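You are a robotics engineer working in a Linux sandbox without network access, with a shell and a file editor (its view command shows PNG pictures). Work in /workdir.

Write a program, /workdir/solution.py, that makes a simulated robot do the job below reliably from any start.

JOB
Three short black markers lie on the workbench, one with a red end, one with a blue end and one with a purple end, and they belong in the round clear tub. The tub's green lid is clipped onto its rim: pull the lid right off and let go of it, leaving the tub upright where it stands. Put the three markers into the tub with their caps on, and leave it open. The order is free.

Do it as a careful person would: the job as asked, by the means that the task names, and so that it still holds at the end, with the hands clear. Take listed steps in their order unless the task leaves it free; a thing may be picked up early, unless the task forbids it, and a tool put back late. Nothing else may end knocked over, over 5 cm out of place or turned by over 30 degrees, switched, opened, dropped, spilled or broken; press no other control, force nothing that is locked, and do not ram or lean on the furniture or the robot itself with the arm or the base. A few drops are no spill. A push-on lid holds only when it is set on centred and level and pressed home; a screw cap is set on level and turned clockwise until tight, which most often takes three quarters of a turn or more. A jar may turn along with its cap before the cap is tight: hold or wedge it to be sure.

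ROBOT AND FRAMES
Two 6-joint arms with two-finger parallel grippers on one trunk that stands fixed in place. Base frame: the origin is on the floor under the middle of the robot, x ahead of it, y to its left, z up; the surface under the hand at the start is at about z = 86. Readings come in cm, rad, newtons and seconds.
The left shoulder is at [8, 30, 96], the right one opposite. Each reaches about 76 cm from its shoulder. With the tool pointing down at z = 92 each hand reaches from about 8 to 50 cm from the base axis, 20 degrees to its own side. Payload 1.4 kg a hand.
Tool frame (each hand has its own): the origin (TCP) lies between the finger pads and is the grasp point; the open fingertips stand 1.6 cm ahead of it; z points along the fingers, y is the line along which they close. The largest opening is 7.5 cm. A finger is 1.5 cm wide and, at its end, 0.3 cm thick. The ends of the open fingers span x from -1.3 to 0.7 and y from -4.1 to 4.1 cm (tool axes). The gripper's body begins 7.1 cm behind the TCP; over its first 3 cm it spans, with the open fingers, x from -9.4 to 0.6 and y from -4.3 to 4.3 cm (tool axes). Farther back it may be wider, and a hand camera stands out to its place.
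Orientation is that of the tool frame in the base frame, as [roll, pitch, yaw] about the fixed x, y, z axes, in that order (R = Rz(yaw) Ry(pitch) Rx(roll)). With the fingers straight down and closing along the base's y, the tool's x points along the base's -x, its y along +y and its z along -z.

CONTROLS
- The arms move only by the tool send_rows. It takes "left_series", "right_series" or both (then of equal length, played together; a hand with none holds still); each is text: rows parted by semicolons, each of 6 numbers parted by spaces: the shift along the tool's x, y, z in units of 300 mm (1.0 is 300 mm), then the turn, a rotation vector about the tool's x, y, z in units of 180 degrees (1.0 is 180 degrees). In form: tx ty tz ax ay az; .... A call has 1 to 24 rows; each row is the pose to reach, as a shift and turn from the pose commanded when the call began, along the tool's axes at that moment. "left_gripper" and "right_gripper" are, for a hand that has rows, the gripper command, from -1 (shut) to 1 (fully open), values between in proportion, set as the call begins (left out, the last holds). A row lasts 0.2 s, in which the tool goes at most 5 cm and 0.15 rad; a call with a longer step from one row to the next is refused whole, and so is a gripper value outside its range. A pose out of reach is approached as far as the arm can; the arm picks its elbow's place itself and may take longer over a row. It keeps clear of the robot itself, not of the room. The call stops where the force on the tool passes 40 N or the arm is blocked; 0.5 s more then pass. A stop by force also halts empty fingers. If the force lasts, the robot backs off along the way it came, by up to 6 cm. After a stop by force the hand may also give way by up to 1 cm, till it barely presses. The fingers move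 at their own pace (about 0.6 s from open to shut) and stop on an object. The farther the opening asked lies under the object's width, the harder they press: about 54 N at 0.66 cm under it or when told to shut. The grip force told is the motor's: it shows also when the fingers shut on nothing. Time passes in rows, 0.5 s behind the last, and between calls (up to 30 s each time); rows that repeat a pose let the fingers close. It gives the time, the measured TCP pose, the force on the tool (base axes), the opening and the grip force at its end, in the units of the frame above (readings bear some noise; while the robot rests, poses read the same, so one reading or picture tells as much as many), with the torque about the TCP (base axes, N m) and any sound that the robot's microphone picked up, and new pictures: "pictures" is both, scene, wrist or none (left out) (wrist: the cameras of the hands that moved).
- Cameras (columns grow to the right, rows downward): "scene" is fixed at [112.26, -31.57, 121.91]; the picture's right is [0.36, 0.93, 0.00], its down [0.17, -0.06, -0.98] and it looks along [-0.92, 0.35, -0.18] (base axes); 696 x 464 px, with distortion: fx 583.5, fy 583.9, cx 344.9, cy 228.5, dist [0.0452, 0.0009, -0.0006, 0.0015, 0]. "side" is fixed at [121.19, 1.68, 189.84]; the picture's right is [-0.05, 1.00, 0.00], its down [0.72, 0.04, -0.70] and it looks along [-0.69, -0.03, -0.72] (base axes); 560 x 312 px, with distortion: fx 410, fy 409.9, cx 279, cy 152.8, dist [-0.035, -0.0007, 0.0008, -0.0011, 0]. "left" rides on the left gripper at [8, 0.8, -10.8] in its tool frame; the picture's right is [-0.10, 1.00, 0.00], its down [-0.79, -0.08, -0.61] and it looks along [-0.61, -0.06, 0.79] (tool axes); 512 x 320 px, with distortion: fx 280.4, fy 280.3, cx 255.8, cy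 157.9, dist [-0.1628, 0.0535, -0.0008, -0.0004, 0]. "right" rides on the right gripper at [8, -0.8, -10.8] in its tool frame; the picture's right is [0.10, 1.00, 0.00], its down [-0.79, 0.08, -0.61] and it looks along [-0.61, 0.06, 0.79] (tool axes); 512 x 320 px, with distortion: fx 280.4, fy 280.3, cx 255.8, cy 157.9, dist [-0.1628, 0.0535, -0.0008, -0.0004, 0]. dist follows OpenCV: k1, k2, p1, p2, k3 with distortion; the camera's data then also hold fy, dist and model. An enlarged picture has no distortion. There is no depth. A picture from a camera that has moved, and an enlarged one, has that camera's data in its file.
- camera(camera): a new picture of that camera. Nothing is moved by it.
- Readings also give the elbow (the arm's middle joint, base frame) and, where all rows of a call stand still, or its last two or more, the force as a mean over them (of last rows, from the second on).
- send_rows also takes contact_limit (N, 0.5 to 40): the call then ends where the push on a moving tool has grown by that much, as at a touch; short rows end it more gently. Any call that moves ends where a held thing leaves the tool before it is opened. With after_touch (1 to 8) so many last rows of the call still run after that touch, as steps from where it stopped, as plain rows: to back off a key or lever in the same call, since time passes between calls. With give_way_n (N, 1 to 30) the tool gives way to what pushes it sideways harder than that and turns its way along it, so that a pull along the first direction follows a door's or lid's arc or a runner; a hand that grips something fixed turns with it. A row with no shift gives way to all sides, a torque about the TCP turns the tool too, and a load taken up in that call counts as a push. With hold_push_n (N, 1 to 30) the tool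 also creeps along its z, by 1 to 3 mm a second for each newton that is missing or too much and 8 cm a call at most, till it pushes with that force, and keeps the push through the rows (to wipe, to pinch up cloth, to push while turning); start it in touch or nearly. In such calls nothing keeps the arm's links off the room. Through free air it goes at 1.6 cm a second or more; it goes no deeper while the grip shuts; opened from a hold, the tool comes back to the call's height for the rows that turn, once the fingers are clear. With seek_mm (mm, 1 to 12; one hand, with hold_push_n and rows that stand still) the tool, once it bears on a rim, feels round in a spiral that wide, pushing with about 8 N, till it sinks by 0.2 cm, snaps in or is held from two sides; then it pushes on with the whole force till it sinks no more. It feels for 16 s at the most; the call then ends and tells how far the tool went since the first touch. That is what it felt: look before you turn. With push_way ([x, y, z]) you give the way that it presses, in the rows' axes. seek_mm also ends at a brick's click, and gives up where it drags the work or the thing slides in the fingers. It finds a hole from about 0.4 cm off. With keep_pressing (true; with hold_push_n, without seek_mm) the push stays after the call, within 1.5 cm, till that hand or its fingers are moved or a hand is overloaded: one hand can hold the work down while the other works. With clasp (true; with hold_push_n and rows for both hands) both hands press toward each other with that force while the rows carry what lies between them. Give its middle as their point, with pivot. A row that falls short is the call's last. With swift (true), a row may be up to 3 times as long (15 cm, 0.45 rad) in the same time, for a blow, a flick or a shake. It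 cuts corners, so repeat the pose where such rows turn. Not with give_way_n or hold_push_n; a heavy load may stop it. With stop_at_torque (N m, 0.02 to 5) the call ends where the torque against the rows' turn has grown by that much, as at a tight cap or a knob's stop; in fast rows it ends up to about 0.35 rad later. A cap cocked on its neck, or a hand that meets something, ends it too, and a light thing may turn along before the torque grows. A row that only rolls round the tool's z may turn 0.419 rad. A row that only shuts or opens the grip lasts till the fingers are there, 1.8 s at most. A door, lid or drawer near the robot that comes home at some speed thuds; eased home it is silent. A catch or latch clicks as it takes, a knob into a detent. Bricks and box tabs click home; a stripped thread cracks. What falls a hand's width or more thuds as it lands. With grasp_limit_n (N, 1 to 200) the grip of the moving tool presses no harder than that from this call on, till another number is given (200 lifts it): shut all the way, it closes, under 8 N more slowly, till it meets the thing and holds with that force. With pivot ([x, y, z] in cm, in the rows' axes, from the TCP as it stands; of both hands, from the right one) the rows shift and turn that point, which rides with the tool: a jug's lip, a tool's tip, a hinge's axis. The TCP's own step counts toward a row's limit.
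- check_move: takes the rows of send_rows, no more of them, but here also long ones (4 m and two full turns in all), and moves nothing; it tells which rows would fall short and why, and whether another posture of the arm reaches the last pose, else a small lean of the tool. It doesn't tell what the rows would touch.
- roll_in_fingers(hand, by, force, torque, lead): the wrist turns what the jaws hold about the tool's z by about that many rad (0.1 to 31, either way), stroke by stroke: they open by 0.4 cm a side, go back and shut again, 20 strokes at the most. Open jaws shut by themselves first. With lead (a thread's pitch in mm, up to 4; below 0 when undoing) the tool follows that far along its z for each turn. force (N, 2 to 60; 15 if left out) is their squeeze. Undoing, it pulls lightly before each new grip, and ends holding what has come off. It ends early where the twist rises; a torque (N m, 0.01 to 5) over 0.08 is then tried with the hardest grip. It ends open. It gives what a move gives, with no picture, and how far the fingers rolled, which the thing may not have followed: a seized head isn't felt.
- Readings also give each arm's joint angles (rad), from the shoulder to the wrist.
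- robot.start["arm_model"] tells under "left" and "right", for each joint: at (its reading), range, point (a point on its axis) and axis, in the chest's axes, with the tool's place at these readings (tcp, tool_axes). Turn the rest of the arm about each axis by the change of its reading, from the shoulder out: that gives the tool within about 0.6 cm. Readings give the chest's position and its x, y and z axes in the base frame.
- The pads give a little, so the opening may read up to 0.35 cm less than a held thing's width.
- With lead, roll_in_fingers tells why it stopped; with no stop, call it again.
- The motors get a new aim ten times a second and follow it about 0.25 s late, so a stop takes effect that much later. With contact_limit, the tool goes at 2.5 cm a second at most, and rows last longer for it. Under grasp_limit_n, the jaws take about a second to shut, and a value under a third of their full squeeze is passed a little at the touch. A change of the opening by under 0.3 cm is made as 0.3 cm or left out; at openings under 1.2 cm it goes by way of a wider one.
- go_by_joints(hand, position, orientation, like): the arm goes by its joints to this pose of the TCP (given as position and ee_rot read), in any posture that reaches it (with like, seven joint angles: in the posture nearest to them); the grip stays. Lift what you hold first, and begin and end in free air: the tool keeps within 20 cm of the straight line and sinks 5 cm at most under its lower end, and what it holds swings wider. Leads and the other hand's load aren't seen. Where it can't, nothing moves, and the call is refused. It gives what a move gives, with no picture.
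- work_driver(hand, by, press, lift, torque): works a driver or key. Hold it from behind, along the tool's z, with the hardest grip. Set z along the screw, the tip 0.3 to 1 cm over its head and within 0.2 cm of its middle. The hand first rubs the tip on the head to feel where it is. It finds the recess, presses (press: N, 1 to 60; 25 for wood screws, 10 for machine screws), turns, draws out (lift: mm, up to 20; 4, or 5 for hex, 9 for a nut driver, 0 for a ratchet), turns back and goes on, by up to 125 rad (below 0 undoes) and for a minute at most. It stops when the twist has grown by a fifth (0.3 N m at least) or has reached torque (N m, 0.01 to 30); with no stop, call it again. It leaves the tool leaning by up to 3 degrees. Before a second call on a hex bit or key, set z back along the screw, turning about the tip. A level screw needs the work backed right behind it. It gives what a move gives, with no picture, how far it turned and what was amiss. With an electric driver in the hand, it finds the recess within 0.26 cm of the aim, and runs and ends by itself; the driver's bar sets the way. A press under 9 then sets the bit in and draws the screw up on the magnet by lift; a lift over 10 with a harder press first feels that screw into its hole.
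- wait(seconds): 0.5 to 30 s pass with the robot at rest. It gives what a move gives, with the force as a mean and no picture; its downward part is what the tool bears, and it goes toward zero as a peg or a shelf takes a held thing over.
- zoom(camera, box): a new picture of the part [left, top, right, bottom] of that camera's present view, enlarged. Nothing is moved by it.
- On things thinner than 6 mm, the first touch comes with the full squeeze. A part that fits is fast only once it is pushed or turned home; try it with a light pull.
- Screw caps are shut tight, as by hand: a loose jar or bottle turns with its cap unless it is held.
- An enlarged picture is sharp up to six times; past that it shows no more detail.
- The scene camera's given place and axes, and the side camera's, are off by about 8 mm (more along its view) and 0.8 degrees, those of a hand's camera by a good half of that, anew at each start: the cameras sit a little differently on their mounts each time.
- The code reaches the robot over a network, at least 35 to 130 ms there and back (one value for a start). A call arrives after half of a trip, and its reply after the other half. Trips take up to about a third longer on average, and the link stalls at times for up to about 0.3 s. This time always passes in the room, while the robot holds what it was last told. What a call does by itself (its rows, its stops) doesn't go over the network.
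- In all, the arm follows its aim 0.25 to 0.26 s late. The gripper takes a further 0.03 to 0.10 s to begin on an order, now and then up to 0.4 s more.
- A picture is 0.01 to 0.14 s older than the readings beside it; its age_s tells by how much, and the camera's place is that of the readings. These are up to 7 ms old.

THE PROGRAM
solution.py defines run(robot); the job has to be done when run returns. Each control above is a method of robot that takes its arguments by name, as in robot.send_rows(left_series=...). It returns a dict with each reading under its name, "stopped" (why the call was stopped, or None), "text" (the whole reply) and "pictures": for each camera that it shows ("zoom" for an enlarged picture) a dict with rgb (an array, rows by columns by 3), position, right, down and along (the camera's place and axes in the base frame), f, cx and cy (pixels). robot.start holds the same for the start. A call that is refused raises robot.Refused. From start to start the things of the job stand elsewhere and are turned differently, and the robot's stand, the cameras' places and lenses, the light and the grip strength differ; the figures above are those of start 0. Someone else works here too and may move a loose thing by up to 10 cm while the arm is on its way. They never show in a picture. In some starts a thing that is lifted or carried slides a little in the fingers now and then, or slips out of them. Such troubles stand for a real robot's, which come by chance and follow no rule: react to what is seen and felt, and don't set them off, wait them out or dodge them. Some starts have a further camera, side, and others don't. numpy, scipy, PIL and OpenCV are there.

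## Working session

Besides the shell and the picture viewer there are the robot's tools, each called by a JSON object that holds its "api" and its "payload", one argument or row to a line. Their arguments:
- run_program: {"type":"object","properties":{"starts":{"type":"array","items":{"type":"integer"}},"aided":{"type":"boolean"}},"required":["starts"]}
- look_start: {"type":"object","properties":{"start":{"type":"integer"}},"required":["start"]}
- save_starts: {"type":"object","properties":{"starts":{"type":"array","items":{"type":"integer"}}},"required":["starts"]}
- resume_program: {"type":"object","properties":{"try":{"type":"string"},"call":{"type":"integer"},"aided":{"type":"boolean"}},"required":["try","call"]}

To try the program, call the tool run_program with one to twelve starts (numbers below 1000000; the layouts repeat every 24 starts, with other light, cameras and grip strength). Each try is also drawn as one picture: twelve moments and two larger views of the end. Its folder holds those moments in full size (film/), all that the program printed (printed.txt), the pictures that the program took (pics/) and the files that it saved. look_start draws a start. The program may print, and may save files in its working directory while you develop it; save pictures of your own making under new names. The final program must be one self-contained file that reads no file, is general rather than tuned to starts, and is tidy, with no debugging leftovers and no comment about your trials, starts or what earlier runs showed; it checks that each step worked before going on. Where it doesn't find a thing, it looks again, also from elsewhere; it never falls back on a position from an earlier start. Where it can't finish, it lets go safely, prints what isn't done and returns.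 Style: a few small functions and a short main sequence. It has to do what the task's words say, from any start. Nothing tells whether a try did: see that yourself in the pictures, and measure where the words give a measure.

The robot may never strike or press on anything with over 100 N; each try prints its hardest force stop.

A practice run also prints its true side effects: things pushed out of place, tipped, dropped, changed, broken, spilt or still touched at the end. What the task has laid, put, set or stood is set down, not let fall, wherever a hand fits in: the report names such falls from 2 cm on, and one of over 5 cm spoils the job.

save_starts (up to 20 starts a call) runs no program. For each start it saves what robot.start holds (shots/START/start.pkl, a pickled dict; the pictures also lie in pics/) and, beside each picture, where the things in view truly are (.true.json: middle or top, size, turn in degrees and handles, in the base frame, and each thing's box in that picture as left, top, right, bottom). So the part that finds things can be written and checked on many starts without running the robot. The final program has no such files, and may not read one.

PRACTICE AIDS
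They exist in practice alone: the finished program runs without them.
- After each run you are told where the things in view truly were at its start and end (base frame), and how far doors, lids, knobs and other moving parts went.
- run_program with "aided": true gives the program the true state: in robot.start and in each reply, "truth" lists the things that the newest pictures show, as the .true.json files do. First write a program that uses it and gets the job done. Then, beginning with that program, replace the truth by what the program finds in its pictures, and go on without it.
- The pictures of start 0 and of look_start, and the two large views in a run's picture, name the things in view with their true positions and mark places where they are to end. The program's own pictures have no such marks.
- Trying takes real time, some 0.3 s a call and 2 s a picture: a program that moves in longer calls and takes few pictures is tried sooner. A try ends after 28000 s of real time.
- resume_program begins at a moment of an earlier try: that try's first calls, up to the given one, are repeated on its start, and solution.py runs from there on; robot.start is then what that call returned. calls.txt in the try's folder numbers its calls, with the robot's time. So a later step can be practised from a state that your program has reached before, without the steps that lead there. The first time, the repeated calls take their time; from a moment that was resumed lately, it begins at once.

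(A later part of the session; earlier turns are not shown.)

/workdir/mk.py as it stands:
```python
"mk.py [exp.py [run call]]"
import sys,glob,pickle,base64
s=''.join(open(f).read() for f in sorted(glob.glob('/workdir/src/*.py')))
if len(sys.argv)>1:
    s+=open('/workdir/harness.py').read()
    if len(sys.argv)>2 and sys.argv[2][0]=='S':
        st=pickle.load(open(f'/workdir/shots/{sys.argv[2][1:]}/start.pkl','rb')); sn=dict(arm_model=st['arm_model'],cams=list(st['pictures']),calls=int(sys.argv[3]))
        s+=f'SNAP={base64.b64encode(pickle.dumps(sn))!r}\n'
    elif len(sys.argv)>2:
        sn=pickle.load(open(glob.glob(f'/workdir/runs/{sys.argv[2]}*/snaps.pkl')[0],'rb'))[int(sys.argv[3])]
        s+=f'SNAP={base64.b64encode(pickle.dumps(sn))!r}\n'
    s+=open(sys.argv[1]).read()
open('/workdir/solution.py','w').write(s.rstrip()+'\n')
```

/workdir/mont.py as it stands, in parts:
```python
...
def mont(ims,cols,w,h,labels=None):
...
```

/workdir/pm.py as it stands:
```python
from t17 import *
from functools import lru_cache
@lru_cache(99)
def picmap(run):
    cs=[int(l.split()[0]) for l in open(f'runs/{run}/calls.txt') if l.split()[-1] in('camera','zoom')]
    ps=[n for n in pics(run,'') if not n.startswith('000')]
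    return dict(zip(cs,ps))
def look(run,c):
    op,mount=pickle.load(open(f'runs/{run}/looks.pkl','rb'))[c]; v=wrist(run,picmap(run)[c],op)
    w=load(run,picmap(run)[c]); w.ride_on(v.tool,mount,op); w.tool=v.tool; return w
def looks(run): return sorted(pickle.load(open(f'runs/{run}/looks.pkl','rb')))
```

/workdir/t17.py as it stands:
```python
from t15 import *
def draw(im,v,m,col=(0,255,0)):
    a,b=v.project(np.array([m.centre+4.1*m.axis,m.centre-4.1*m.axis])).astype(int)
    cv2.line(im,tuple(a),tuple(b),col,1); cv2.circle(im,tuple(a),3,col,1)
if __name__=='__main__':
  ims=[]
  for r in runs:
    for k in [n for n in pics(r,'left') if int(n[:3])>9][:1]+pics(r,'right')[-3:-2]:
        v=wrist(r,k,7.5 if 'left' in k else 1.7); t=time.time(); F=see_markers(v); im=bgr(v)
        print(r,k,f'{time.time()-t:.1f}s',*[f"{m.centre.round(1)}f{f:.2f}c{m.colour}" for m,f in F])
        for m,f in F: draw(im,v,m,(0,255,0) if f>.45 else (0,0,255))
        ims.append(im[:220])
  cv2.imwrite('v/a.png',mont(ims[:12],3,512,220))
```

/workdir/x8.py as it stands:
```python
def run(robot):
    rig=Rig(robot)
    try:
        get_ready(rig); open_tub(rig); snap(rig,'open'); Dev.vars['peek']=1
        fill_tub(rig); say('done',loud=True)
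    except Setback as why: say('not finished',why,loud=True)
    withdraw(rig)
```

{"api": "run_program", "payload": {
  "starts": [61548,62557,63566,64575,65584,66593,67602,68611,69620,70629,71638,72647]
}}

```text
start 61548: the program ran to its end; ended at 314 s after 171 calls; force stops 0; side effects: none; picture: runs/055_start61548/film.png
truly, at the start (base frame, cm): parts tub middle [46.9, -22.7, 91.5], turned -31.0 degrees; mini marker middle [47.3, -5.0, 86.9], turned -90.0 degrees; mini marker middle [53.3, 1.0, 86.9], turned -90.0 degrees; mini marker middle [47.3, 8.0, 86.9], turned -90.0 degrees; parts tub lid middle [46.9, -22.7, 96.7], turned -31.0 degrees; marker cap middle [44.3, 8.0, 86.9], turned -90.0 degrees; marker cap middle [44.3, -5.0, 86.9], turned -90.0 degrees; marker cap middle [50.3, 1.0, 86.9], turned -90.0 degrees; bent steel tab middle [72.2, 32.0, 88.7], turned to 40.0 degrees (shut -20.0, open 70.0); printed roller middle [72.8, 36.4, 89.5], turned -90.0 degrees; model gear middle [72.5, 19.2, 86.3], turned -84.0 degrees; model kit runner middle [71.0, 16.0, 86.3], turned -84.0 degrees; model wheel middle [69.7, 13.3, 86.3], turned -84.0 degrees; thick printed peg middle [65.5, -34.5, 87.5], turned -90.0 degrees; printed peg middle [67.0, -29.5, 87.5], turned -90.0 degrees; slotted bracket middle [73.2, 44.5, 88.2], slid to 0.0 (shut -0.5, open 0.5)
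truly, at the end (base frame, cm): parts tub middle [47.2, -21.8, 91.5], turned -33.0 degrees; mini marker middle [48.1, -23.1, 87.2], turned -71.0 degrees; mini marker middle [47.7, -21.4, 87.2], turned -71.0 degrees; mini marker middle [47.6, -20.1, 88.4], turned 144.0 degrees; marker cap middle [45.2, -24.0, 87.3], turned -71.0 degrees; marker cap middle [44.9, -22.3, 87.2], turned -71.0 degrees; marker cap middle [44.7, -20.1, 87.6], turned 144.0 degrees; parts tub lid middle [47.4, -41.4, 86.5], turned -64.0 degrees; thick printed peg middle [65.5, -34.5, 87.5], turned -90.0 degrees; printed peg middle [67.0, -29.5, 87.5], turned -90.0 degrees; printed hook middle [68.1, -41.6, 86.4], turned -140.0 degrees; index card middle [68.0, -16.5, 86.1], turned -94.0 degrees; bent steel tab middle [72.2, 32.0, 88.7], turned to 40.0 degrees (shut -20.0, open 70.0); printed roller middle [72.8, 36.4, 89.5], turned -90.0 degrees
truly, parts that move: bent steel tab turns from -20 (shut) to 70 (open) degrees: 40 at the start, 40 to 40 on the way, 40 at the end; slotted bracket slides from -5 (shut) to 5 (open) mm: 0 at the start, 0 to 0 on the way, 0 at the end; big socket screw turns from 0 (shut) to 200 (open) degrees: 0 at the start, 0 to 0 on the way, 0 at the end; bench scale tare button slides from 0 (shut) to 2 (open) mm: -0 at the start, -0 to -0 on the way, -0 at the end
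done

start 62557: the program ran to its end; ended at 353 s after 174 calls; force stops 0; side effects: none; picture: runs/055_start62557/film.png
truly, at the start (base frame, cm): parts tub middle [47.4, -21.8, 91.5], turned 62.0 degrees; mini marker middle [52.3, -5.0, 86.9], turned -90.0 degrees; mini marker middle [58.3, 1.0, 86.9], turned -90.0 degrees; mini marker middle [52.3, 8.0, 86.9], turned -90.0 degrees; parts tub lid middle [47.4, -21.8, 96.7], turned 62.0 degrees; marker cap middle [49.3, 8.0, 86.9], turned -90.0 degrees; marker cap middle [49.3, -5.0, 86.9], turned -90.0 degrees; marker cap middle [55.3, 1.0, 86.9], turned -90.0 degrees; printed roller middle [77.8, 36.4, 89.5], turned -90.0 degrees; model gear middle [77.5, 19.2, 86.3], turned -84.0 degrees; model kit runner middle [76.0, 16.0, 86.3], turned -84.0 degrees; model wheel middle [74.7, 13.3, 86.3], turned -84.0 degrees; thick printed peg middle [70.5, -34.5, 87.5], turned -90.0 degrees; slotted bracket middle [78.2, 44.5, 88.2], slid to 0.0 (shut -0.5, open 0.5); printed peg middle [72.0, -29.5, 87.5], turned -90.0 degrees; printed hook middle [73.1, -41.6, 86.4], turned -140.0 degrees
truly, at the end (base frame, cm): parts tub middle [48.0, -20.8, 91.5], turned 68.0 degrees; mini marker middle [48.5, -22.1, 87.2], turned -82.0 degrees; mini marker middle [47.9, -20.9, 88.3], turned -83.0 degrees; mini marker middle [48.3, -19.5, 87.2], turned -87.0 degrees; marker cap middle [44.9, -21.2, 88.1], turned -83.0 degrees; marker cap middle [45.6, -22.5, 87.2], turned -82.0 degrees; marker cap middle [45.3, -19.7, 87.2], turned -87.0 degrees; parts tub lid middle [51.7, -40.5, 86.5], turned 39.0 degrees; thick printed peg middle [70.5, -34.5, 87.5], turned -90.0 degrees; printed peg middle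 [72.0, -29.5, 87.5], turned -90.0 degrees
truly, parts that move: slotted bracket slides from -5 (shut) to 5 (open) mm: 0 at the start, 0 to 0 on the way, 0 at the end; bent steel tab turns from -20 (shut) to 70 (open) degrees: 40 at the start, 40 to 40 on the way, 40 at the end
done

start 63566: the program ran to its end; ended at 426 s after 227 calls; force stops 0; side effects: none; picture: runs/055_start63566/film.png
truly, at the start (base frame, cm): parts tub middle [52.6, -14.7, 91.5], turned 86.0 degrees; mini marker middle [47.3, 5.0, 86.9], turned -90.0 degrees; mini marker middle [53.3, 11.0, 86.9], turned -90.0 degrees; mini marker middle [47.3, 18.0, 86.9], turned -90.0 degrees; marker cap middle [44.3, 18.0, 86.9], turned -90.0 degrees; parts tub lid middle [52.6, -14.7, 96.7], turned 86.0 degrees; marker cap middle [50.3, 11.0, 86.9], turned -90.0 degrees; marker cap middle [44.3, 5.0, 86.9], turned -90.0 degrees; thick printed peg middle [65.5, -24.5, 87.5], turned -90.0 degrees; printed hook middle [68.1, -31.6, 86.4], turned -140.0 degrees; printed peg middle [67.0, -19.5, 87.5], turned -90.0 degrees; model wheel middle [69.7, 23.3, 86.3], turned -84.0 degrees; model kit runner middle [71.0, 26.0, 86.3], turned -84.0 degrees; model gear middle [72.5, 29.2, 86.3], turned -84.0 degrees; printed test cube middle [76.0, -33.5, 87.0], turned -75.0 degrees; index card middle [68.5, 8.5, 86.1], turned -87.0 degrees
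truly, at the end (base frame, cm): parts tub middle [52.8, -14.1, 91.5], turned 89.0 degrees; mini marker middle [53.5, -15.1, 87.3], turned -69.0 degrees; mini marker middle [52.9, -12.9, 87.2], turned 108.0 degrees; mini marker middle [52.7, -12.8, 88.9], turned 102.0 degrees; parts tub lid middle [49.7, -32.4, 86.5], turned 69.0 degrees; marker cap middle [50.8, -16.2, 87.3], turned -69.0 degrees; marker cap middle [49.8, -13.4, 88.9], turned 102.0 degrees; marker cap middle [50.0, -13.8, 87.2], turned 108.0 degrees; thick printed peg middle [65.5, -24.5, 87.5], turned -90.0 degrees; printed hook middle [68.1, -31.6, 86.4], turned -140.0 degrees; printed peg middle [67.0, -19.5, 87.5], turned -90.0 degrees; model wheel middle [69.7, 23.3, 86.3], turned -84.0 degrees; model kit runner middle [71.0, 26.0, 86.3], turned -84.0 degrees; model gear middle [72.5, 29.2, 86.3], turned -84.0 degrees; bent steel tab middle [72.2, 42.0, 88.7], turned to 40.0 degrees (shut -20.0, open 70.0)
truly, parts that move: bent steel tab turns from -20 (shut) to 70 (open) degrees: 40 at the start, 40 to 40 on the way, 40 at the end; bench scale tare button slides from 0 (shut) to 2 (open) mm: -0 at the start, -0 to -0 on the way, -0 at the end
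done

start 64575: the program ran to its end; ended at 582 s after 279 calls; force stops 0; side effects: none; picture: runs/055_start64575/film.png
truly, at the start (base frame, cm): parts tub middle [52.7, -11.8, 91.5], turned -88.0 degrees; mini marker middle [57.3, 0.0, 86.9], turned -90.0 degrees; mini marker middle [63.3, 6.0, 86.9], turned -90.0 degrees; mini marker middle [57.3, 13.0, 86.9], turned -90.0 degrees; marker cap middle [54.3, 13.0, 86.9], turned -90.0 degrees; parts tub lid middle [52.7, -11.8, 96.7], turned -88.0 degrees; marker cap middle [60.3, 6.0, 86.9], turned -90.0 degrees; marker cap middle [54.3, 0.0, 86.9], turned -90.0 degrees; thick printed peg middle [75.5, -29.5, 87.5], turned -90.0 degrees; printed peg middle [77.0, -24.5, 87.5], turned -90.0 degrees; printed hook middle [78.1, -36.6, 86.4], turned -140.0 degrees; model kit runner middle [81.0, 21.0, 86.3], turned -84.0 degrees; model wheel middle [79.7, 18.3, 86.3], turned -84.0 degrees; model gear middle [82.5, 24.2, 86.3], turned -84.0 degrees; index card middle [78.0, -11.5, 86.1], turned -94.0 degrees; printed roller middle [82.8, 41.4, 89.5], turned -90.0 degrees
truly, at the end (base frame, cm): parts tub middle [53.5, -10.9, 91.5], turned -87.0 degrees; mini marker middle [53.5, -9.5, 87.2], turned -72.0 degrees; mini marker middle [54.4, -12.1, 87.3], turned 110.0 degrees; mini marker middle [53.2, -9.4, 88.9], turned -62.0 degrees; parts tub lid middle [55.3, -31.6, 86.5], turned -116.0 degrees; marker cap middle [51.6, -13.1, 87.3], turned 110.0 degrees; marker cap middle [50.5, -10.7, 89.0], turned -62.0 degrees; marker cap middle [50.7, -10.4, 87.2], turned -72.0 degrees
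truly, parts that move: bent steel tab turns from -20 (shut) to 70 (open) degrees: 40 at the start, 40 to 40 on the way, 40 at the end
done

start 65584: the program ran to its end; ended at 336 s after 167 calls; force stops 0; side effects: none; picture: runs/055_start65584/film.png
truly, at the start (base frame, cm): parts tub middle [54.4, -15.3, 91.5], turned -6.0 degrees; mini marker middle [52.3, -5.0, 86.9], turned -90.0 degrees; mini marker middle [58.3, 1.0, 86.9], turned -90.0 degrees; mini marker middle [52.3, 8.0, 86.9], turned -90.0 degrees; parts tub lid middle [54.4, -15.3, 96.7], turned -6.0 degrees; marker cap middle [49.3, 8.0, 86.9], turned -90.0 degrees; marker cap middle [49.3, -5.0, 86.9], turned -90.0 degrees; thick printed peg middle [70.5, -34.5, 87.5], turned -90.0 degrees; printed peg middle [72.0, -29.5, 87.5], turned -90.0 degrees; marker cap middle [55.3, 1.0, 86.9], turned -90.0 degrees; printed hook middle [73.1, -41.6, 86.4], turned -140.0 degrees; index card middle [73.0, -16.5, 86.1], turned -94.0 degrees; model gear middle [77.5, 19.2, 86.3], turned -84.0 degrees; model kit runner middle [76.0, 16.0, 86.3], turned -84.0 degrees; model wheel middle [74.7, 13.3, 86.3], turned -84.0 degrees; printed hook middle [80.1, -32.9, 86.4], turned -65.0 degrees
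truly, at the end (base frame, cm): parts tub middle [54.7, -13.8, 91.5], turned -5.0 degrees; mini marker middle [54.5, -13.7, 88.3], turned -87.0 degrees; mini marker middle [55.0, -12.4, 87.2], turned -90.0 degrees; mini marker middle [55.6, -15.0, 87.9], turned 111.0 degrees; parts tub lid middle [51.1, -34.0, 86.5], turned -23.0 degrees; marker cap middle [52.9, -16.2, 87.4], turned 111.0 degrees; marker cap middle [51.8, -14.6, 87.6], turned -87.0 degrees; marker cap middle [52.0, -12.4, 87.2], turned -90.0 degrees; thick printed peg middle [70.5, -34.5, 87.5], turned -90.0 degrees; printed peg middle [72.0, -29.5, 87.5], turned -90.0 degrees
truly, parts that move: bench scale tare button slides from 0 (shut) to 2 (open) mm: -0 at the start, -0 to -0 on the way, -0 at the end; bent steel tab turns from -20 (shut) to 70 (open) degrees: 40 at the start, 40 to 40 on the way, 40 at the end
done

start 66593: the program ran to its end; ended at 316 s after 166 calls; force stops 0; side effects: none; picture: runs/055_start66593/film.png
truly, at the start (base frame, cm): parts tub middle [54.0, -22.3, 91.5], turned 69.0 degrees; mini marker middle [47.3, 0.0, 86.9], turned -90.0 degrees; mini marker middle [53.3, 6.0, 86.9], turned -90.0 degrees; mini marker middle [47.3, 13.0, 86.9], turned -90.0 degrees; marker cap middle [44.3, 13.0, 86.9], turned -90.0 degrees; marker cap middle [50.3, 6.0, 86.9], turned -90.0 degrees; parts tub lid middle [54.0, -22.3, 96.7], turned 69.0 degrees; marker cap middle [44.3, 0.0, 86.9], turned -90.0 degrees; model kit runner middle [71.0, 21.0, 86.3], turned -84.0 degrees; model gear middle [72.5, 24.2, 86.3], turned -84.0 degrees; model wheel middle [69.7, 18.3, 86.3], turned -84.0 degrees; bent steel tab middle [72.2, 37.0, 88.7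], turned to 40.0 degrees (shut -20.0, open 70.0); printed roller middle [72.8, 41.4, 89.5], turned -90.0 degrees; thick printed peg middle [65.5, -29.5, 87.5], turned -90.0 degrees; printed peg middle [67.0, -24.5, 87.5], turned -90.0 degrees; printed hook middle [68.1, -36.6, 86.4], turned -140.0 degrees
truly, at the end (base frame, cm): parts tub middle [54.5, -21.1, 91.5], turned 70.0 degrees; mini marker middle [54.6, -20.2, 87.2], turned -81.0 degrees; mini marker middle [53.9, -22.3, 88.3], turned -148.0 degrees; mini marker middle [56.0, -22.9, 89.0], turned -159.0 degrees; marker cap middle [53.8, -24.3, 90.5], turned -159.0 degrees; parts tub lid middle [50.8, -41.0, 86.5], turned 47.0 degrees; marker cap middle [52.3, -19.9, 89.3], turned -148.0 degrees; marker cap middle [51.6, -20.6, 87.2], turned -81.0 degrees; thick printed peg middle [65.5, -29.5, 87.5], turned -90.0 degrees; printed peg middle [67.0, -24.5, 87.5], turned -90.0 degrees; printed hook middle [68.1, -36.6, 86.4], turned -140.0 degrees; bent steel tab middle [72.2, 37.0, 88.7], turned to 40.0 degrees (shut -20.0, open 70.0); model kit runner middle [71.0, 21.0, 86.3], turned -84.0 degrees; model wheel middle [69.7, 18.3, 86.3], turned -84.0 degrees; model gear middle [72.5, 24.2, 86.3], turned -84.0 degrees
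truly, parts that move: bent steel tab turns from -20 (shut) to 70 (open) degrees: 40 at the start, 40 to 40 on the way, 40 at the end; slotted bracket slides from -5 (shut) to 5 (open) mm: 0 at the start, 0 to 0 on the way, 0 at the end; bench scale tare button slides from 0 (shut) to 2 (open) mm: -0 at the start, -0 to -0 on the way, -0 at the end
done

start 67602: the program ran to its end; ended at 519 s after 247 calls; force stops 0; side effects: none; picture: runs/055_start67602/film.png
truly, at the start (base frame, cm): parts tub middle [49.1, -14.3, 91.5], turned -125.0 degrees; mini marker middle [52.3, 0.0, 86.9], turned -90.0 degrees; mini marker middle [58.3, 6.0, 86.9], turned -90.0 degrees; mini marker middle [52.3, 13.0, 86.9], turned -90.0 degrees; marker cap middle [49.3, 13.0, 86.9], turned -90.0 degrees; parts tub lid middle [49.1, -14.3, 96.7], turned -125.0 degrees; marker cap middle [55.3, 6.0, 86.9], turned -90.0 degrees; marker cap middle [49.3, 0.0, 86.9], turned -90.0 degrees; thick printed peg middle [70.5, -29.5, 87.5], turned -90.0 degrees; printed peg middle [72.0, -24.5, 87.5], turned -90.0 degrees; printed hook middle [73.1, -36.6, 86.4], turned -140.0 degrees; model kit runner middle [76.0, 21.0, 86.3], turned -84.0 degrees; index card middle [73.0, -11.5, 86.1], turned -94.0 degrees; printed hook middle [80.1, -27.9, 86.4], turned -65.0 degrees; printed test cube middle [81.0, -38.5, 87.0], turned -75.0 degrees; index card middle [73.5, 3.5, 86.1], turned -87.0 degrees
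truly, at the end (base frame, cm): parts tub middle [49.8, -12.7, 91.5], turned -131.0 degrees; mini marker middle [49.7, -11.2, 87.3], turned -69.0 degrees; mini marker middle [50.3, -14.2, 88.9], turned -93.0 degrees; mini marker middle [50.6, -13.7, 87.2], turned -74.0 degrees; parts tub lid middle [50.9, -32.4, 86.5], turned -166.0 degrees; marker cap middle [47.4, -14.4, 89.0], turned -93.0 degrees; marker cap middle [47.7, -14.5, 87.2], turned -74.0 degrees; marker cap middle [46.9, -12.3, 87.3], turned -69.0 degrees; thick printed peg middle [70.5, -29.5, 87.5], turned -90.0 degrees; printed peg middle [72.0, -24.5, 87.5], turned -90.0 degrees
truly, parts that move: bench scale tare button slides from 0 (shut) to 2 (open) mm: -0 at the start, -0 to -0 on the way, -0 at the end; bent steel tab turns from -20 (shut) to 70 (open) degrees: 40 at the start, 40 to 40 on the way, 40 at the end
setback: the marker is not where it was
setback: out of the right hand's reach
setback: the marker is not where it was
setback: the marker is not where it was
done

start 68611: the program ran to its end; ended at 380 s after 198 calls; force stops 0; side effects: none; picture: runs/055_start68611/film.png
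truly, at the start (base frame, cm): parts tub middle [39.9, -8.5, 91.5], turned 112.0 degrees; mini marker middle [42.3, 5.0, 86.9], turned -90.0 degrees; mini marker middle [48.3, 11.0, 86.9], turned -90.0 degrees; mini marker middle [42.3, 18.0, 86.9], turned -90.0 degrees; marker cap middle [39.3, 18.0, 86.9], turned -90.0 degrees; marker cap middle [45.3, 11.0, 86.9], turned -90.0 degrees; thick printed peg middle [60.5, -24.5, 87.5], turned -90.0 degrees; parts tub lid middle [39.9, -8.5, 96.7], turned 112.0 degrees; printed hook middle [63.1, -31.6, 86.4], turned -140.0 degrees; printed peg middle [62.0, -19.5, 87.5], turned -90.0 degrees; marker cap middle [39.3, 5.0, 86.9], turned -90.0 degrees; model wheel middle [64.7, 23.3, 86.3], turned -84.0 degrees; model kit runner middle [66.0, 26.0, 86.3], turned -84.0 degrees; model gear middle [67.5, 29.2, 86.3], turned -84.0 degrees; bent steel tab middle [67.2, 42.0, 88.7], turned to 40.0 degrees (shut -20.0, open 70.0); printed test cube middle [71.0, -33.5, 87.0], turned -75.0 degrees
truly, at the end (base frame, cm): parts tub middle [40.5, -7.0, 91.5], turned 115.0 degrees; mini marker middle [41.3, -7.2, 87.3], turned -55.0 degrees; mini marker middle [39.9, -5.6, 87.2], turned 126.0 degrees; mini marker middle [40.5, -6.5, 88.6], turned -54.0 degrees; parts tub lid middle [40.4, -25.2, 86.5], turned 87.0 degrees; marker cap middle [38.0, -8.3, 88.6], turned -54.0 degrees; marker cap middle [38.9, -8.9, 87.3], turned -55.0 degrees; marker cap middle [37.5, -7.4, 87.2], turned 126.0 degrees; thick printed peg middle [60.5, -24.5, 87.5], turned -90.0 degrees; printed hook middle [63.1, -31.6, 86.4], turned -140.0 degrees; printed peg middle [62.0, -19.5, 87.5], turned -90.0 degrees; model wheel middle [64.7, 23.3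, 86.3], turned -84.0 degrees; model kit runner middle [66.0, 26.0, 86.3], turned -84.0 degrees; model gear middle [67.5, 29.2, 86.3], turned -84.0 degrees; split pin middle [66.0, 46.4, 89.6], turned -90.0 degrees; bent steel tab middle [67.2, 42.0, 88.7], turned to 40.0 degrees (shut -20.0, open 70.0)
truly, parts that move: bent steel tab turns from -20 (shut) to 70 (open) degrees: 40 at the start, 40 to 40 on the way, 40 at the end; bench scale tare button slides from 0 (shut) to 2 (open) mm: -0 at the start, -0 to -0 on the way, -0 at the end
done

start 69620: the program ran to its end; ended at 387 s after 192 calls; force stops 0; side effects: none; picture: runs/055_start69620/film.png
truly, at the start (base frame, cm): parts tub middle [61.4, -14.6, 91.5], turned -20.0 degrees; mini marker middle [52.3, -5.0, 86.9], turned -90.0 degrees; mini marker middle [58.3, 1.0, 86.9], turned -90.0 degrees; mini marker middle [52.3, 8.0, 86.9], turned -90.0 degrees; marker cap middle [49.3, 8.0, 86.9], turned -90.0 degrees; marker cap middle [49.3, -5.0, 86.9], turned -90.0 degrees; parts tub lid middle [61.4, -14.6, 96.7], turned -20.0 degrees; thick printed peg middle [70.5, -34.5, 87.5], turned -90.0 degrees; printed peg middle [72.0, -29.5, 87.5], turned -90.0 degrees; marker cap middle [55.3, 1.0, 86.9], turned -90.0 degrees; printed hook middle [73.1, -41.6, 86.4], turned -140.0 degrees; index card middle [73.0, -16.5, 86.1], turned -94.0 degrees; model gear middle [77.5, 19.2, 86.3], turned -84.0 degrees; model kit runner middle [76.0, 16.0, 86.3], turned -84.0 degrees; model wheel middle [74.7, 13.3, 86.3], turned -84.0 degrees; printed hook middle [80.1, -32.9, 86.4], turned -65.0 degrees
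truly, at the end (base frame, cm): parts tub middle [62.0, -13.9, 91.5], turned -17.0 degrees; mini marker middle [61.9, -12.5, 87.2], turned 108.0 degrees; mini marker middle [62.6, -15.2, 87.2], turned 100.0 degrees; mini marker middle [62.5, -13.8, 88.2], turned -82.0 degrees; parts tub lid middle [57.6, -34.4, 86.5], turned -39.0 degrees; marker cap middle [59.6, -14.6, 88.5], turned -82.0 degrees; marker cap middle [59.7, -15.7, 87.2], turned 100.0 degrees; marker cap middle [59.1, -13.4, 87.2], turned 108.0 degrees; thick printed peg middle [70.5, -34.5, 87.5], turned -90.0 degrees; printed peg middle [72.0, -29.5, 87.5], turned -90.0 degrees
truly, parts that move: bench scale tare button slides from 0 (shut) to 2 (open) mm: -0 at the start, -0 to -0 on the way, -0 at the end; bent steel tab turns from -20 (shut) to 70 (open) degrees: 40 at the start, 40 to 40 on the way, 40 at the end
done

start 70629: the program ran to its end; ended at 456 s after 232 calls; force stops 0; side effects: none; picture: runs/055_start70629/film.png
truly, at the start (base frame, cm): parts tub middle [53.1, -16.6, 91.5], turned 106.0 degrees; mini marker middle [47.3, 10.0, 86.9], turned -90.0 degrees; mini marker middle [53.3, 16.0, 86.9], turned -90.0 degrees; mini marker middle [47.3, 23.0, 86.9], turned -90.0 degrees; marker cap middle [44.3, 23.0, 86.9], turned -90.0 degrees; marker cap middle [50.3, 16.0, 86.9], turned -90.0 degrees; marker cap middle [44.3, 10.0, 86.9], turned -90.0 degrees; parts tub lid middle [53.1, -16.6, 96.7], turned 106.0 degrees; thick printed peg middle [65.5, -19.5, 87.5], turned -90.0 degrees; printed hook middle [68.1, -26.6, 86.4], turned -140.0 degrees; model wheel middle [69.7, 28.3, 86.3], turned -84.0 degrees; model kit runner middle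 [71.0, 31.0, 86.3], turned -84.0 degrees; printed peg middle [67.0, -14.5, 87.5], turned -90.0 degrees; model gear middle [72.5, 34.2, 86.3], turned -84.0 degrees; index card middle [68.5, 13.5, 86.1], turned -87.0 degrees; bench scale tare button middle [67.9, -50.5, 87.9], slid to -0.0 (shut 0.0, open 0.2)
truly, at the end (base frame, cm): parts tub middle [54.0, -15.5, 91.5], turned 101.0 degrees; mini marker middle [54.6, -15.7, 87.3], turned -56.0 degrees; mini marker middle [53.0, -14.7, 87.3], turned -57.0 degrees; mini marker middle [54.5, -17.2, 88.4], turned 163.0 degrees; parts tub lid middle [49.9, -35.1, 86.5], turned 78.0 degrees; marker cap middle [51.7, -17.5, 89.4], turned 163.0 degrees; marker cap middle [52.1, -17.3, 87.3], turned -56.0 degrees; marker cap middle [55.5, -13.0, 87.3], turned -57.0 degrees; thick printed peg middle [65.5, -19.5, 87.5], turned -90.0 degrees; printed hook middle [68.1, -26.6, 86.4], turned -140.0 degrees; model wheel middle [69.7, 28.3, 86.3], turned -84.0 degrees; model kit runner middle [71.0, 31.0, 86.3], turned -84.0 degrees; printed peg middle [67.0, -14.5, 87.5], turned -90.0 degrees; bench scale tare button middle [67.9, -50.5, 87.9], slid to -0.0 (shut 0.0, open 0.2); model gear middle [72.5, 34.2, 86.3], turned -84.0 degrees
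truly, parts that move: bench scale tare button slides from 0 (shut) to 2 (open) mm: -0 at the start, -0 to -0 on the way, -0 at the end; bent steel tab turns from -20 (shut) to 70 (open) degrees: 40 at the start, 40 to 40 on the way, 40 at the end
done

start 71638: the program ran to its end; ended at 357 s after 191 calls; force stops 0; side effects: none; picture: runs/055_start71638/film.png
truly, at the start (base frame, cm): parts tub middle [54.6, -26.7, 91.5], turned -48.0 degrees; mini marker middle [47.3, 0.0, 86.9], turned -90.0 degrees; mini marker middle [53.3, 6.0, 86.9], turned -90.0 degrees; mini marker middle [47.3, 13.0, 86.9], turned -90.0 degrees; marker cap middle [44.3, 13.0, 86.9], turned -90.0 degrees; parts tub lid middle [54.6, -26.7, 96.7], turned -48.0 degrees; marker cap middle [50.3, 6.0, 86.9], turned -90.0 degrees; marker cap middle [44.3, 0.0, 86.9], turned -90.0 degrees; model kit runner middle [71.0, 21.0, 86.3], turned -84.0 degrees; model gear middle [72.5, 24.2, 86.3], turned -84.0 degrees; model wheel middle [69.7, 18.3, 86.3], turned -84.0 degrees; bent steel tab middle [72.2, 37.0, 88.7], turned to 40.0 degrees (shut -20.0, open 70.0); thick printed peg middle [65.5, -29.5, 87.5], turned -90.0 degrees; printed roller middle [72.8, 41.4, 89.5], turned -90.0 degrees; printed peg middle [67.0, -24.5, 87.5], turned -90.0 degrees; printed hook middle [68.1, -36.6, 86.4], turned -140.0 degrees
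truly, at the end (base frame, cm): parts tub middle [58.2, -26.8, 91.5], turned -35.0 degrees; mini marker middle [58.4, -25.5, 87.2], turned -83.0 degrees; mini marker middle [59.1, -26.8, 88.3], turned -86.0 degrees; mini marker middle [58.5, -28.1, 87.2], turned -90.0 degrees; marker cap middle [56.1, -27.0, 88.5], turned -86.0 degrees; marker cap middle [55.6, -28.1, 87.2], turned -91.0 degrees; marker cap middle [55.4, -25.9, 87.2], turned -83.0 degrees; parts tub lid middle [55.0, -43.2, 86.5], turned -60.0 degrees; thick printed peg middle [65.5, -29.5, 87.5], turned -90.0 degrees; printed peg middle [67.0, -24.5, 87.5], turned -90.0 degrees; printed hook middle [68.1, -36.6, 86.4], turned -140.0 degrees; bent steel tab middle [72.2, 37.0, 88.7], turned to 40.0 degrees (shut -20.0, open 70.0); model kit runner middle [71.0, 21.0, 86.3], turned -84.0 degrees; model gear middle [72.5, 24.2, 86.3], turned -84.0 degrees
truly, parts that move: bent steel tab turns from -20 (shut) to 70 (open) degrees: 40 at the start, 40 to 40 on the way, 40 at the end; slotted bracket slides from -5 (shut) to 5 (open) mm: 0 at the start, 0 to 0 on the way, 0 at the end; bench scale tare button slides from 0 (shut) to 2 (open) mm: -0 at the start, -0 to -0 on the way, -0 at the end
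done

start 72647: the program ran to its end; ended at 321 s after 178 calls; force stops 0; side effects: none; picture: runs/055_start72647/film.png
truly, at the start (base frame, cm): parts tub middle [48.4, -21.9, 91.5], turned -22.0 degrees; mini marker middle [42.3, 0.0, 86.9], turned -90.0 degrees; mini marker middle [48.3, 6.0, 86.9], turned -90.0 degrees; mini marker middle [42.3, 13.0, 86.9], turned -90.0 degrees; marker cap middle [39.3, 13.0, 86.9], turned -90.0 degrees; parts tub lid middle [48.4, -21.9, 96.7], turned -22.0 degrees; marker cap middle [45.3, 6.0, 86.9], turned -90.0 degrees; model kit runner middle [66.0, 21.0, 86.3], turned -84.0 degrees; model gear middle [67.5, 24.2, 86.3], turned -84.0 degrees; model wheel middle [64.7, 18.3, 86.3], turned -84.0 degrees; thick printed peg middle [60.5, -29.5, 87.5], turned -90.0 degrees; marker cap middle [39.3, 0.0, 86.9], turned -90.0 degrees; printed peg middle [62.0, -24.5, 87.5], turned -90.0 degrees; printed hook middle [63.1, -36.6, 86.4], turned -140.0 degrees; slotted bracket middle [68.2, 49.5, 88.2], slid to 0.0 (shut -0.5, open 0.5); index card middle [63.5, 3.5, 86.1], turned -87.0 degrees
truly, at the end (base frame, cm): parts tub middle [49.0, -20.7, 91.5], turned -23.0 degrees; mini marker middle [49.2, -19.3, 87.2], turned -83.0 degrees; mini marker middle [49.4, -22.1, 87.2], turned 92.0 degrees; mini marker middle [49.4, -20.7, 88.1], turned -82.0 degrees; parts tub lid middle [44.8, -39.9, 86.5], turned -59.0 degrees; marker cap middle [46.5, -20.9, 88.3], turned -82.0 degrees; marker cap middle [46.5, -22.3, 87.2], turned 92.0 degrees; marker cap middle [46.2, -19.6, 87.2], turned -83.0 degrees; thick printed peg middle [60.5, -29.5, 87.5], turned -90.0 degrees; printed peg middle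 [62.0, -24.5, 87.5], turned -90.0 degrees; printed hook middle [63.1, -36.6, 86.4], turned -140.0 degrees; split pin middle [66.0, 41.4, 89.6], turned -90.0 degrees; bent steel tab middle [67.2, 37.0, 88.7], turned to 40.0 degrees (shut -20.0, open 70.0); printed roller middle [67.8, 41.4, 89.5], turned -90.0 degrees; model kit runner middle [66.0, 21.0, 86.3], turned -84.0 degrees; model gear middle [67.5, 24.2, 86.3], turned -84.0 degrees
truly, parts that move: slotted bracket slides from -5 (shut) to 5 (open) mm: 0 at the start, 0 to 0 on the way, 0 at the end; big socket screw turns from 0 (shut) to 200 (open) degrees: 0 at the start, 0 to 0 on the way, 0 at the end; bent steel tab turns from -20 (shut) to 70 (open) degrees: 40 at the start, 40 to 40 on the way, 40 at the end; bench scale tare button slides from 0 (shut) to 2 (open) mm: -0 at the start, -0 to -0 on the way, -0 at the end
done
```

View /workdir/runs/055_start71638/film.png

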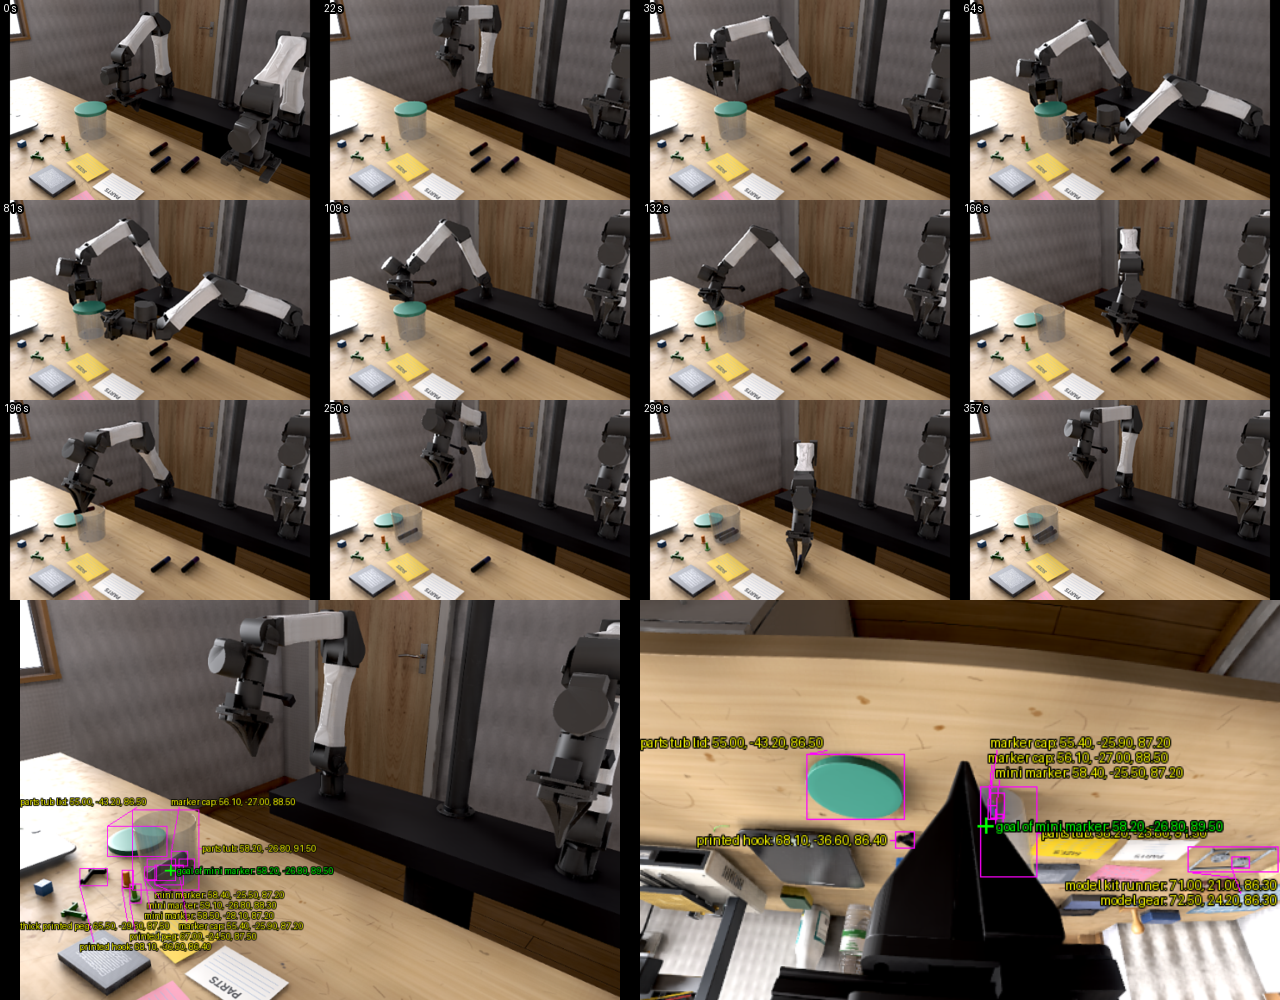

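View /workdir/runs/055_start67602/film.png

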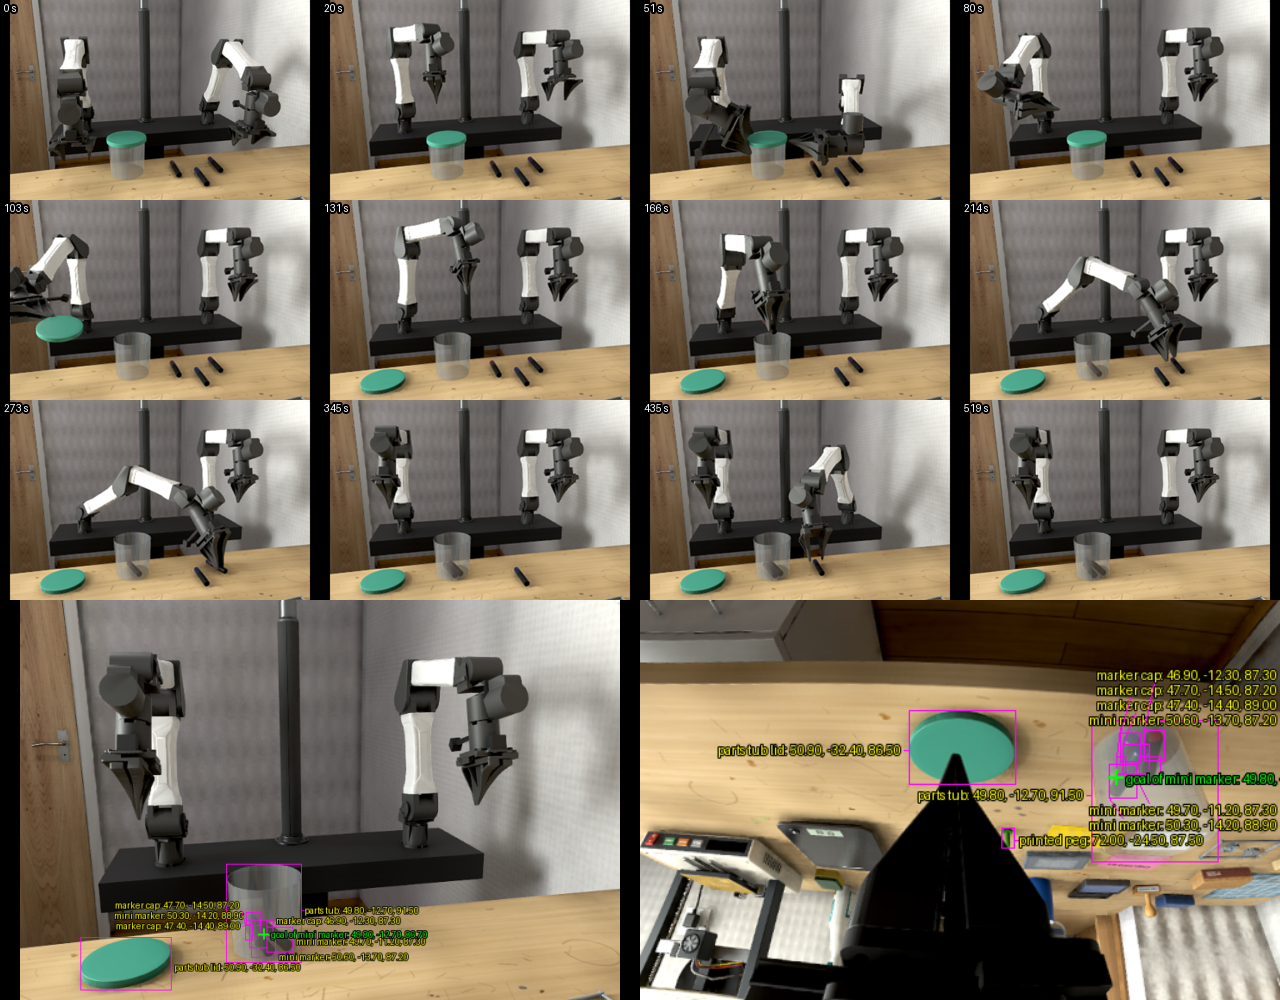

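```bash
cd /workdir && sed -n 20,95p runs/055_start71638/calls.txt | awk '{printf "%s@%s%s ", $1, $2, ($4=="camera"?"C":"")}'; echo; ls runs/055_start71638/pics/*.png | sed 's#.*/##' | tr '\n' ' '; ls runs/055_start71638/film
```

```text
20@22.2 21@22.2C 22@27.3 23@27.3C 24@33.1 25@33.2C 26@38.5 27@38.6C 28@42.0 29@42.9 30@43.9 31@45.3 32@46.2 33@51.6 34@51.6C 35@54.9 36@55.0C 37@58.5 38@59.4 39@59.5C 40@62.7 41@63.6 42@65.0 43@66.5 44@68.1 45@69.7 46@71.3 47@72.9 48@74.0 49@75.6 50@77.0 51@78.1 52@79.7 53@80.9 54@82.0 55@86.4 56@88.4 57@89.8 58@91.2 59@96.5 60@97.9 61@102.5 62@103.4 63@103.5C 64@105.9 65@106.0C 66@109.4 67@110.6 68@112.4 69@114.0 70@115.5 71@118.9 72@120.8 73@124.6 74@127.0 75@129.5 76@130.7 77@132.3 78@133.4 79@134.6 80@135.7 81@137.9 82@139.3 83@141.6 84@147.0 85@149.6 86@149.6C 87@151.8 88@152.8 89@152.8C 90@156.0 91@156.0C 92@160.8 93@162.1 94@162.2C 95@166.2 
000_left.png 000_right.png 000_scene.png 000_side.png 007_left.png 009_left.png 011_left.png 014_left.png 016_right.png 018_right.png 019_scene.png 021_right.png 024_right.png 027_right.png 030_right.png 033_right.png 042_left.png 044_left.png 048_left.png 079_right.png 081_right.png 108_right.png 111_right.png 114_right.png 117_right.png 120_right.png 135_right.png 137_right.png 149_right.png 151_right.png 155_right.png 157_right.png 170_right.png 172_right.png 182_right.png 184_right.png 188_right.png 191_right.png 202_right.png 205_right.png 217_right.png 220_right.png 223_left.png 226_right.png 00_0s.png
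01_22s.png
02_39s.png
03_64s.png
04_81s.png
05_109s.png
06_132s.png
07_166s.png
08_196s.png
09_250s.png
10_299s.png
11_357s.png
```

```bash
cd /workdir && cat > t57.py <<'EOF'
from pm import *
fs=sorted(glob.glob('runs/055_start71638/film/*.png')); ims=[]
for f in fs:
    im=cv2.imread(f); H,W=im.shape[:2]; c=im[int(.42*H):int(.78*H),int(.12*W):int(.45*W)]; c=cv2.resize(c,None,fx=2,fy=2,interpolation=cv2.INTER_CUBIC)
    for x in range(0,c.shape[1],40): cv2.line(c,(x,c.shape[0]-30),(x,c.shape[0]),(0,0,255))
    ims.append(c)
cv2.imwrite('v/a.png',mont(ims,4,380,277,[f.split('/')[-1] for f in fs]))
EOF
python t57.py
```

```text
(no output)
```

View /workdir/v/a.png

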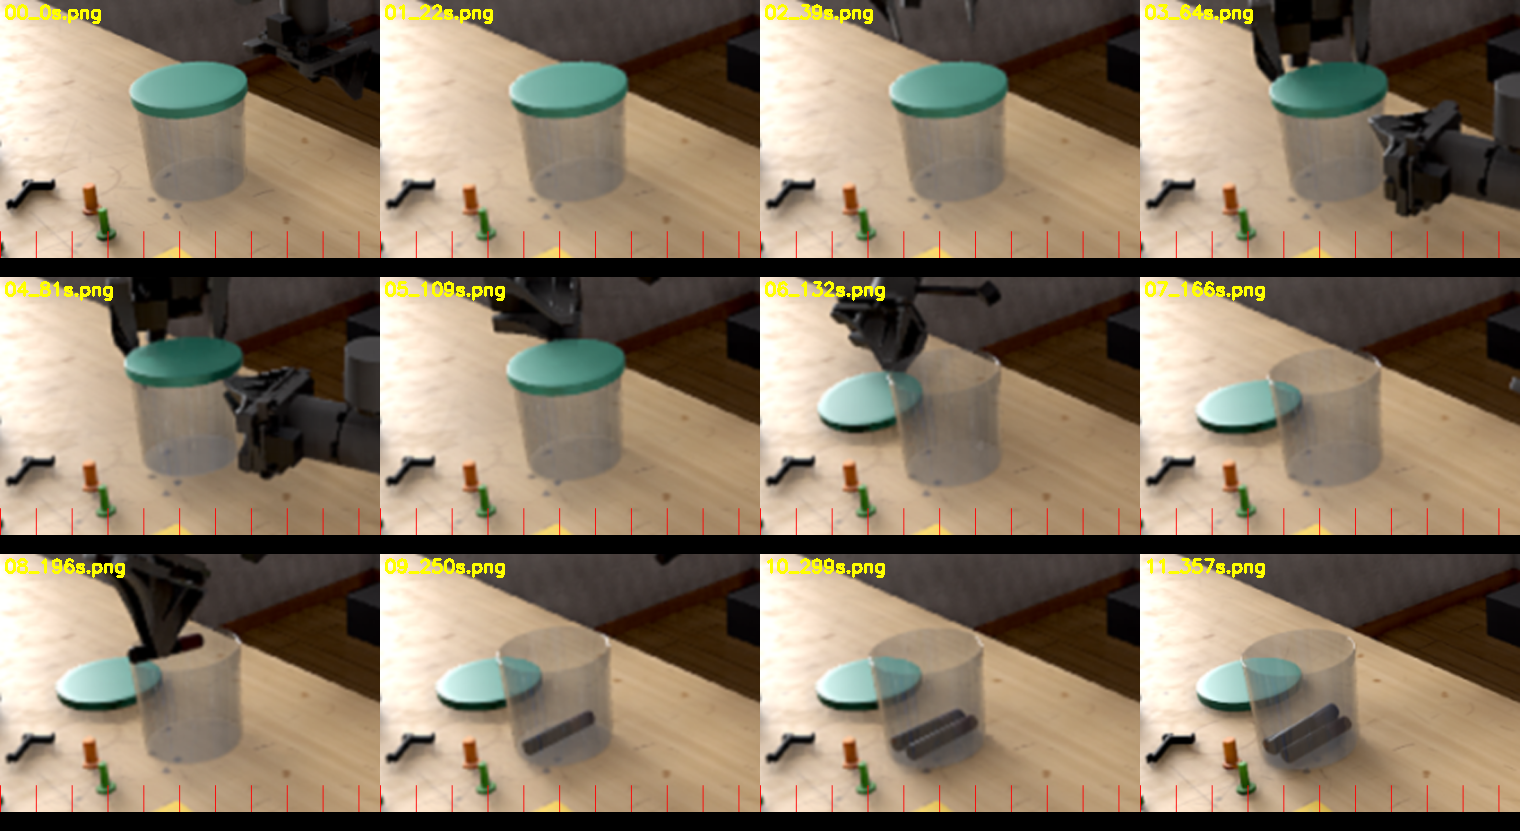

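```bash
cd /workdir && python mk.py x8.py && sed -n 80,140p harness.py
```

```text
def _wrap(name,show):
    f=globals()[name]
    def g(*a,**k):
        r=f(*a,**k); say('  '+name,show(r,*a)); return r
    globals()[name]=g
_wrap('see_tub',lambda r,*a:(r[0],'true',_near('parts tub',r[0])+[0,0,5.45],round(float(r[1]),2)))
_wrap('see_markers',lambda r,*a:[(m.centre,round(heading_of(-m.axis)),_near('mini marker',m.centre)) for m in r])
_wrap('see_held',lambda r,*a:(r.centre,round(np.degrees(np.arctan2(abs(r.axis[0]),-r.axis[2]*np.sign(r.axis[0]))))))
_wrap('choose_grasp',lambda r,*a:(r[0].centre,tuple(r[1])))
_wrap('free_spot',lambda r,*a:r)
_wrap('mount_error',lambda r,*a:r)
_grip=Rig.grip
def _dgrip(self,hand,opening,*a,**k):
    if Dev.vars.get('peek') and self.lid_loose:
        self.look('scene'); p=self.pose(hand)[0]; say('  pregrip',opening,p,self.force(hand).round(),'mk',_near('mini marker',p),'tub',_near('parts tub',p),Dev.vars['parts tub']['tilt'])
    _grip(self,hand,opening,*a,**k); say('  grip',hand,self.opening(hand),self.now[hand+'_gripper_force'])
Rig.grip=_dgrip
@contextlib.contextmanager
def trying():
    try: yield
    except Setback as why: say('setback:',why,loud=True)
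def rebuild(robot):
    s=pickle.loads(base64.b64decode(SNAP))
    class R: start=dict(robot.start,arm_model=s['arm_model'],pictures={c:0 for c in s['cams']})
    R.start.setdefault('chest position',[0,0,96]); rig=Rig(R); rig.robot=robot; Dev.calls=s['calls']; return rig
_feel=feel_down
def feel_down(rig,hand,goal):
    c=Dev.calls; _feel(rig,hand,goal); log(rig,f'felt{Dev.calls-c} m{rig.miss(hand,goal)[:3]}',[hand])
```

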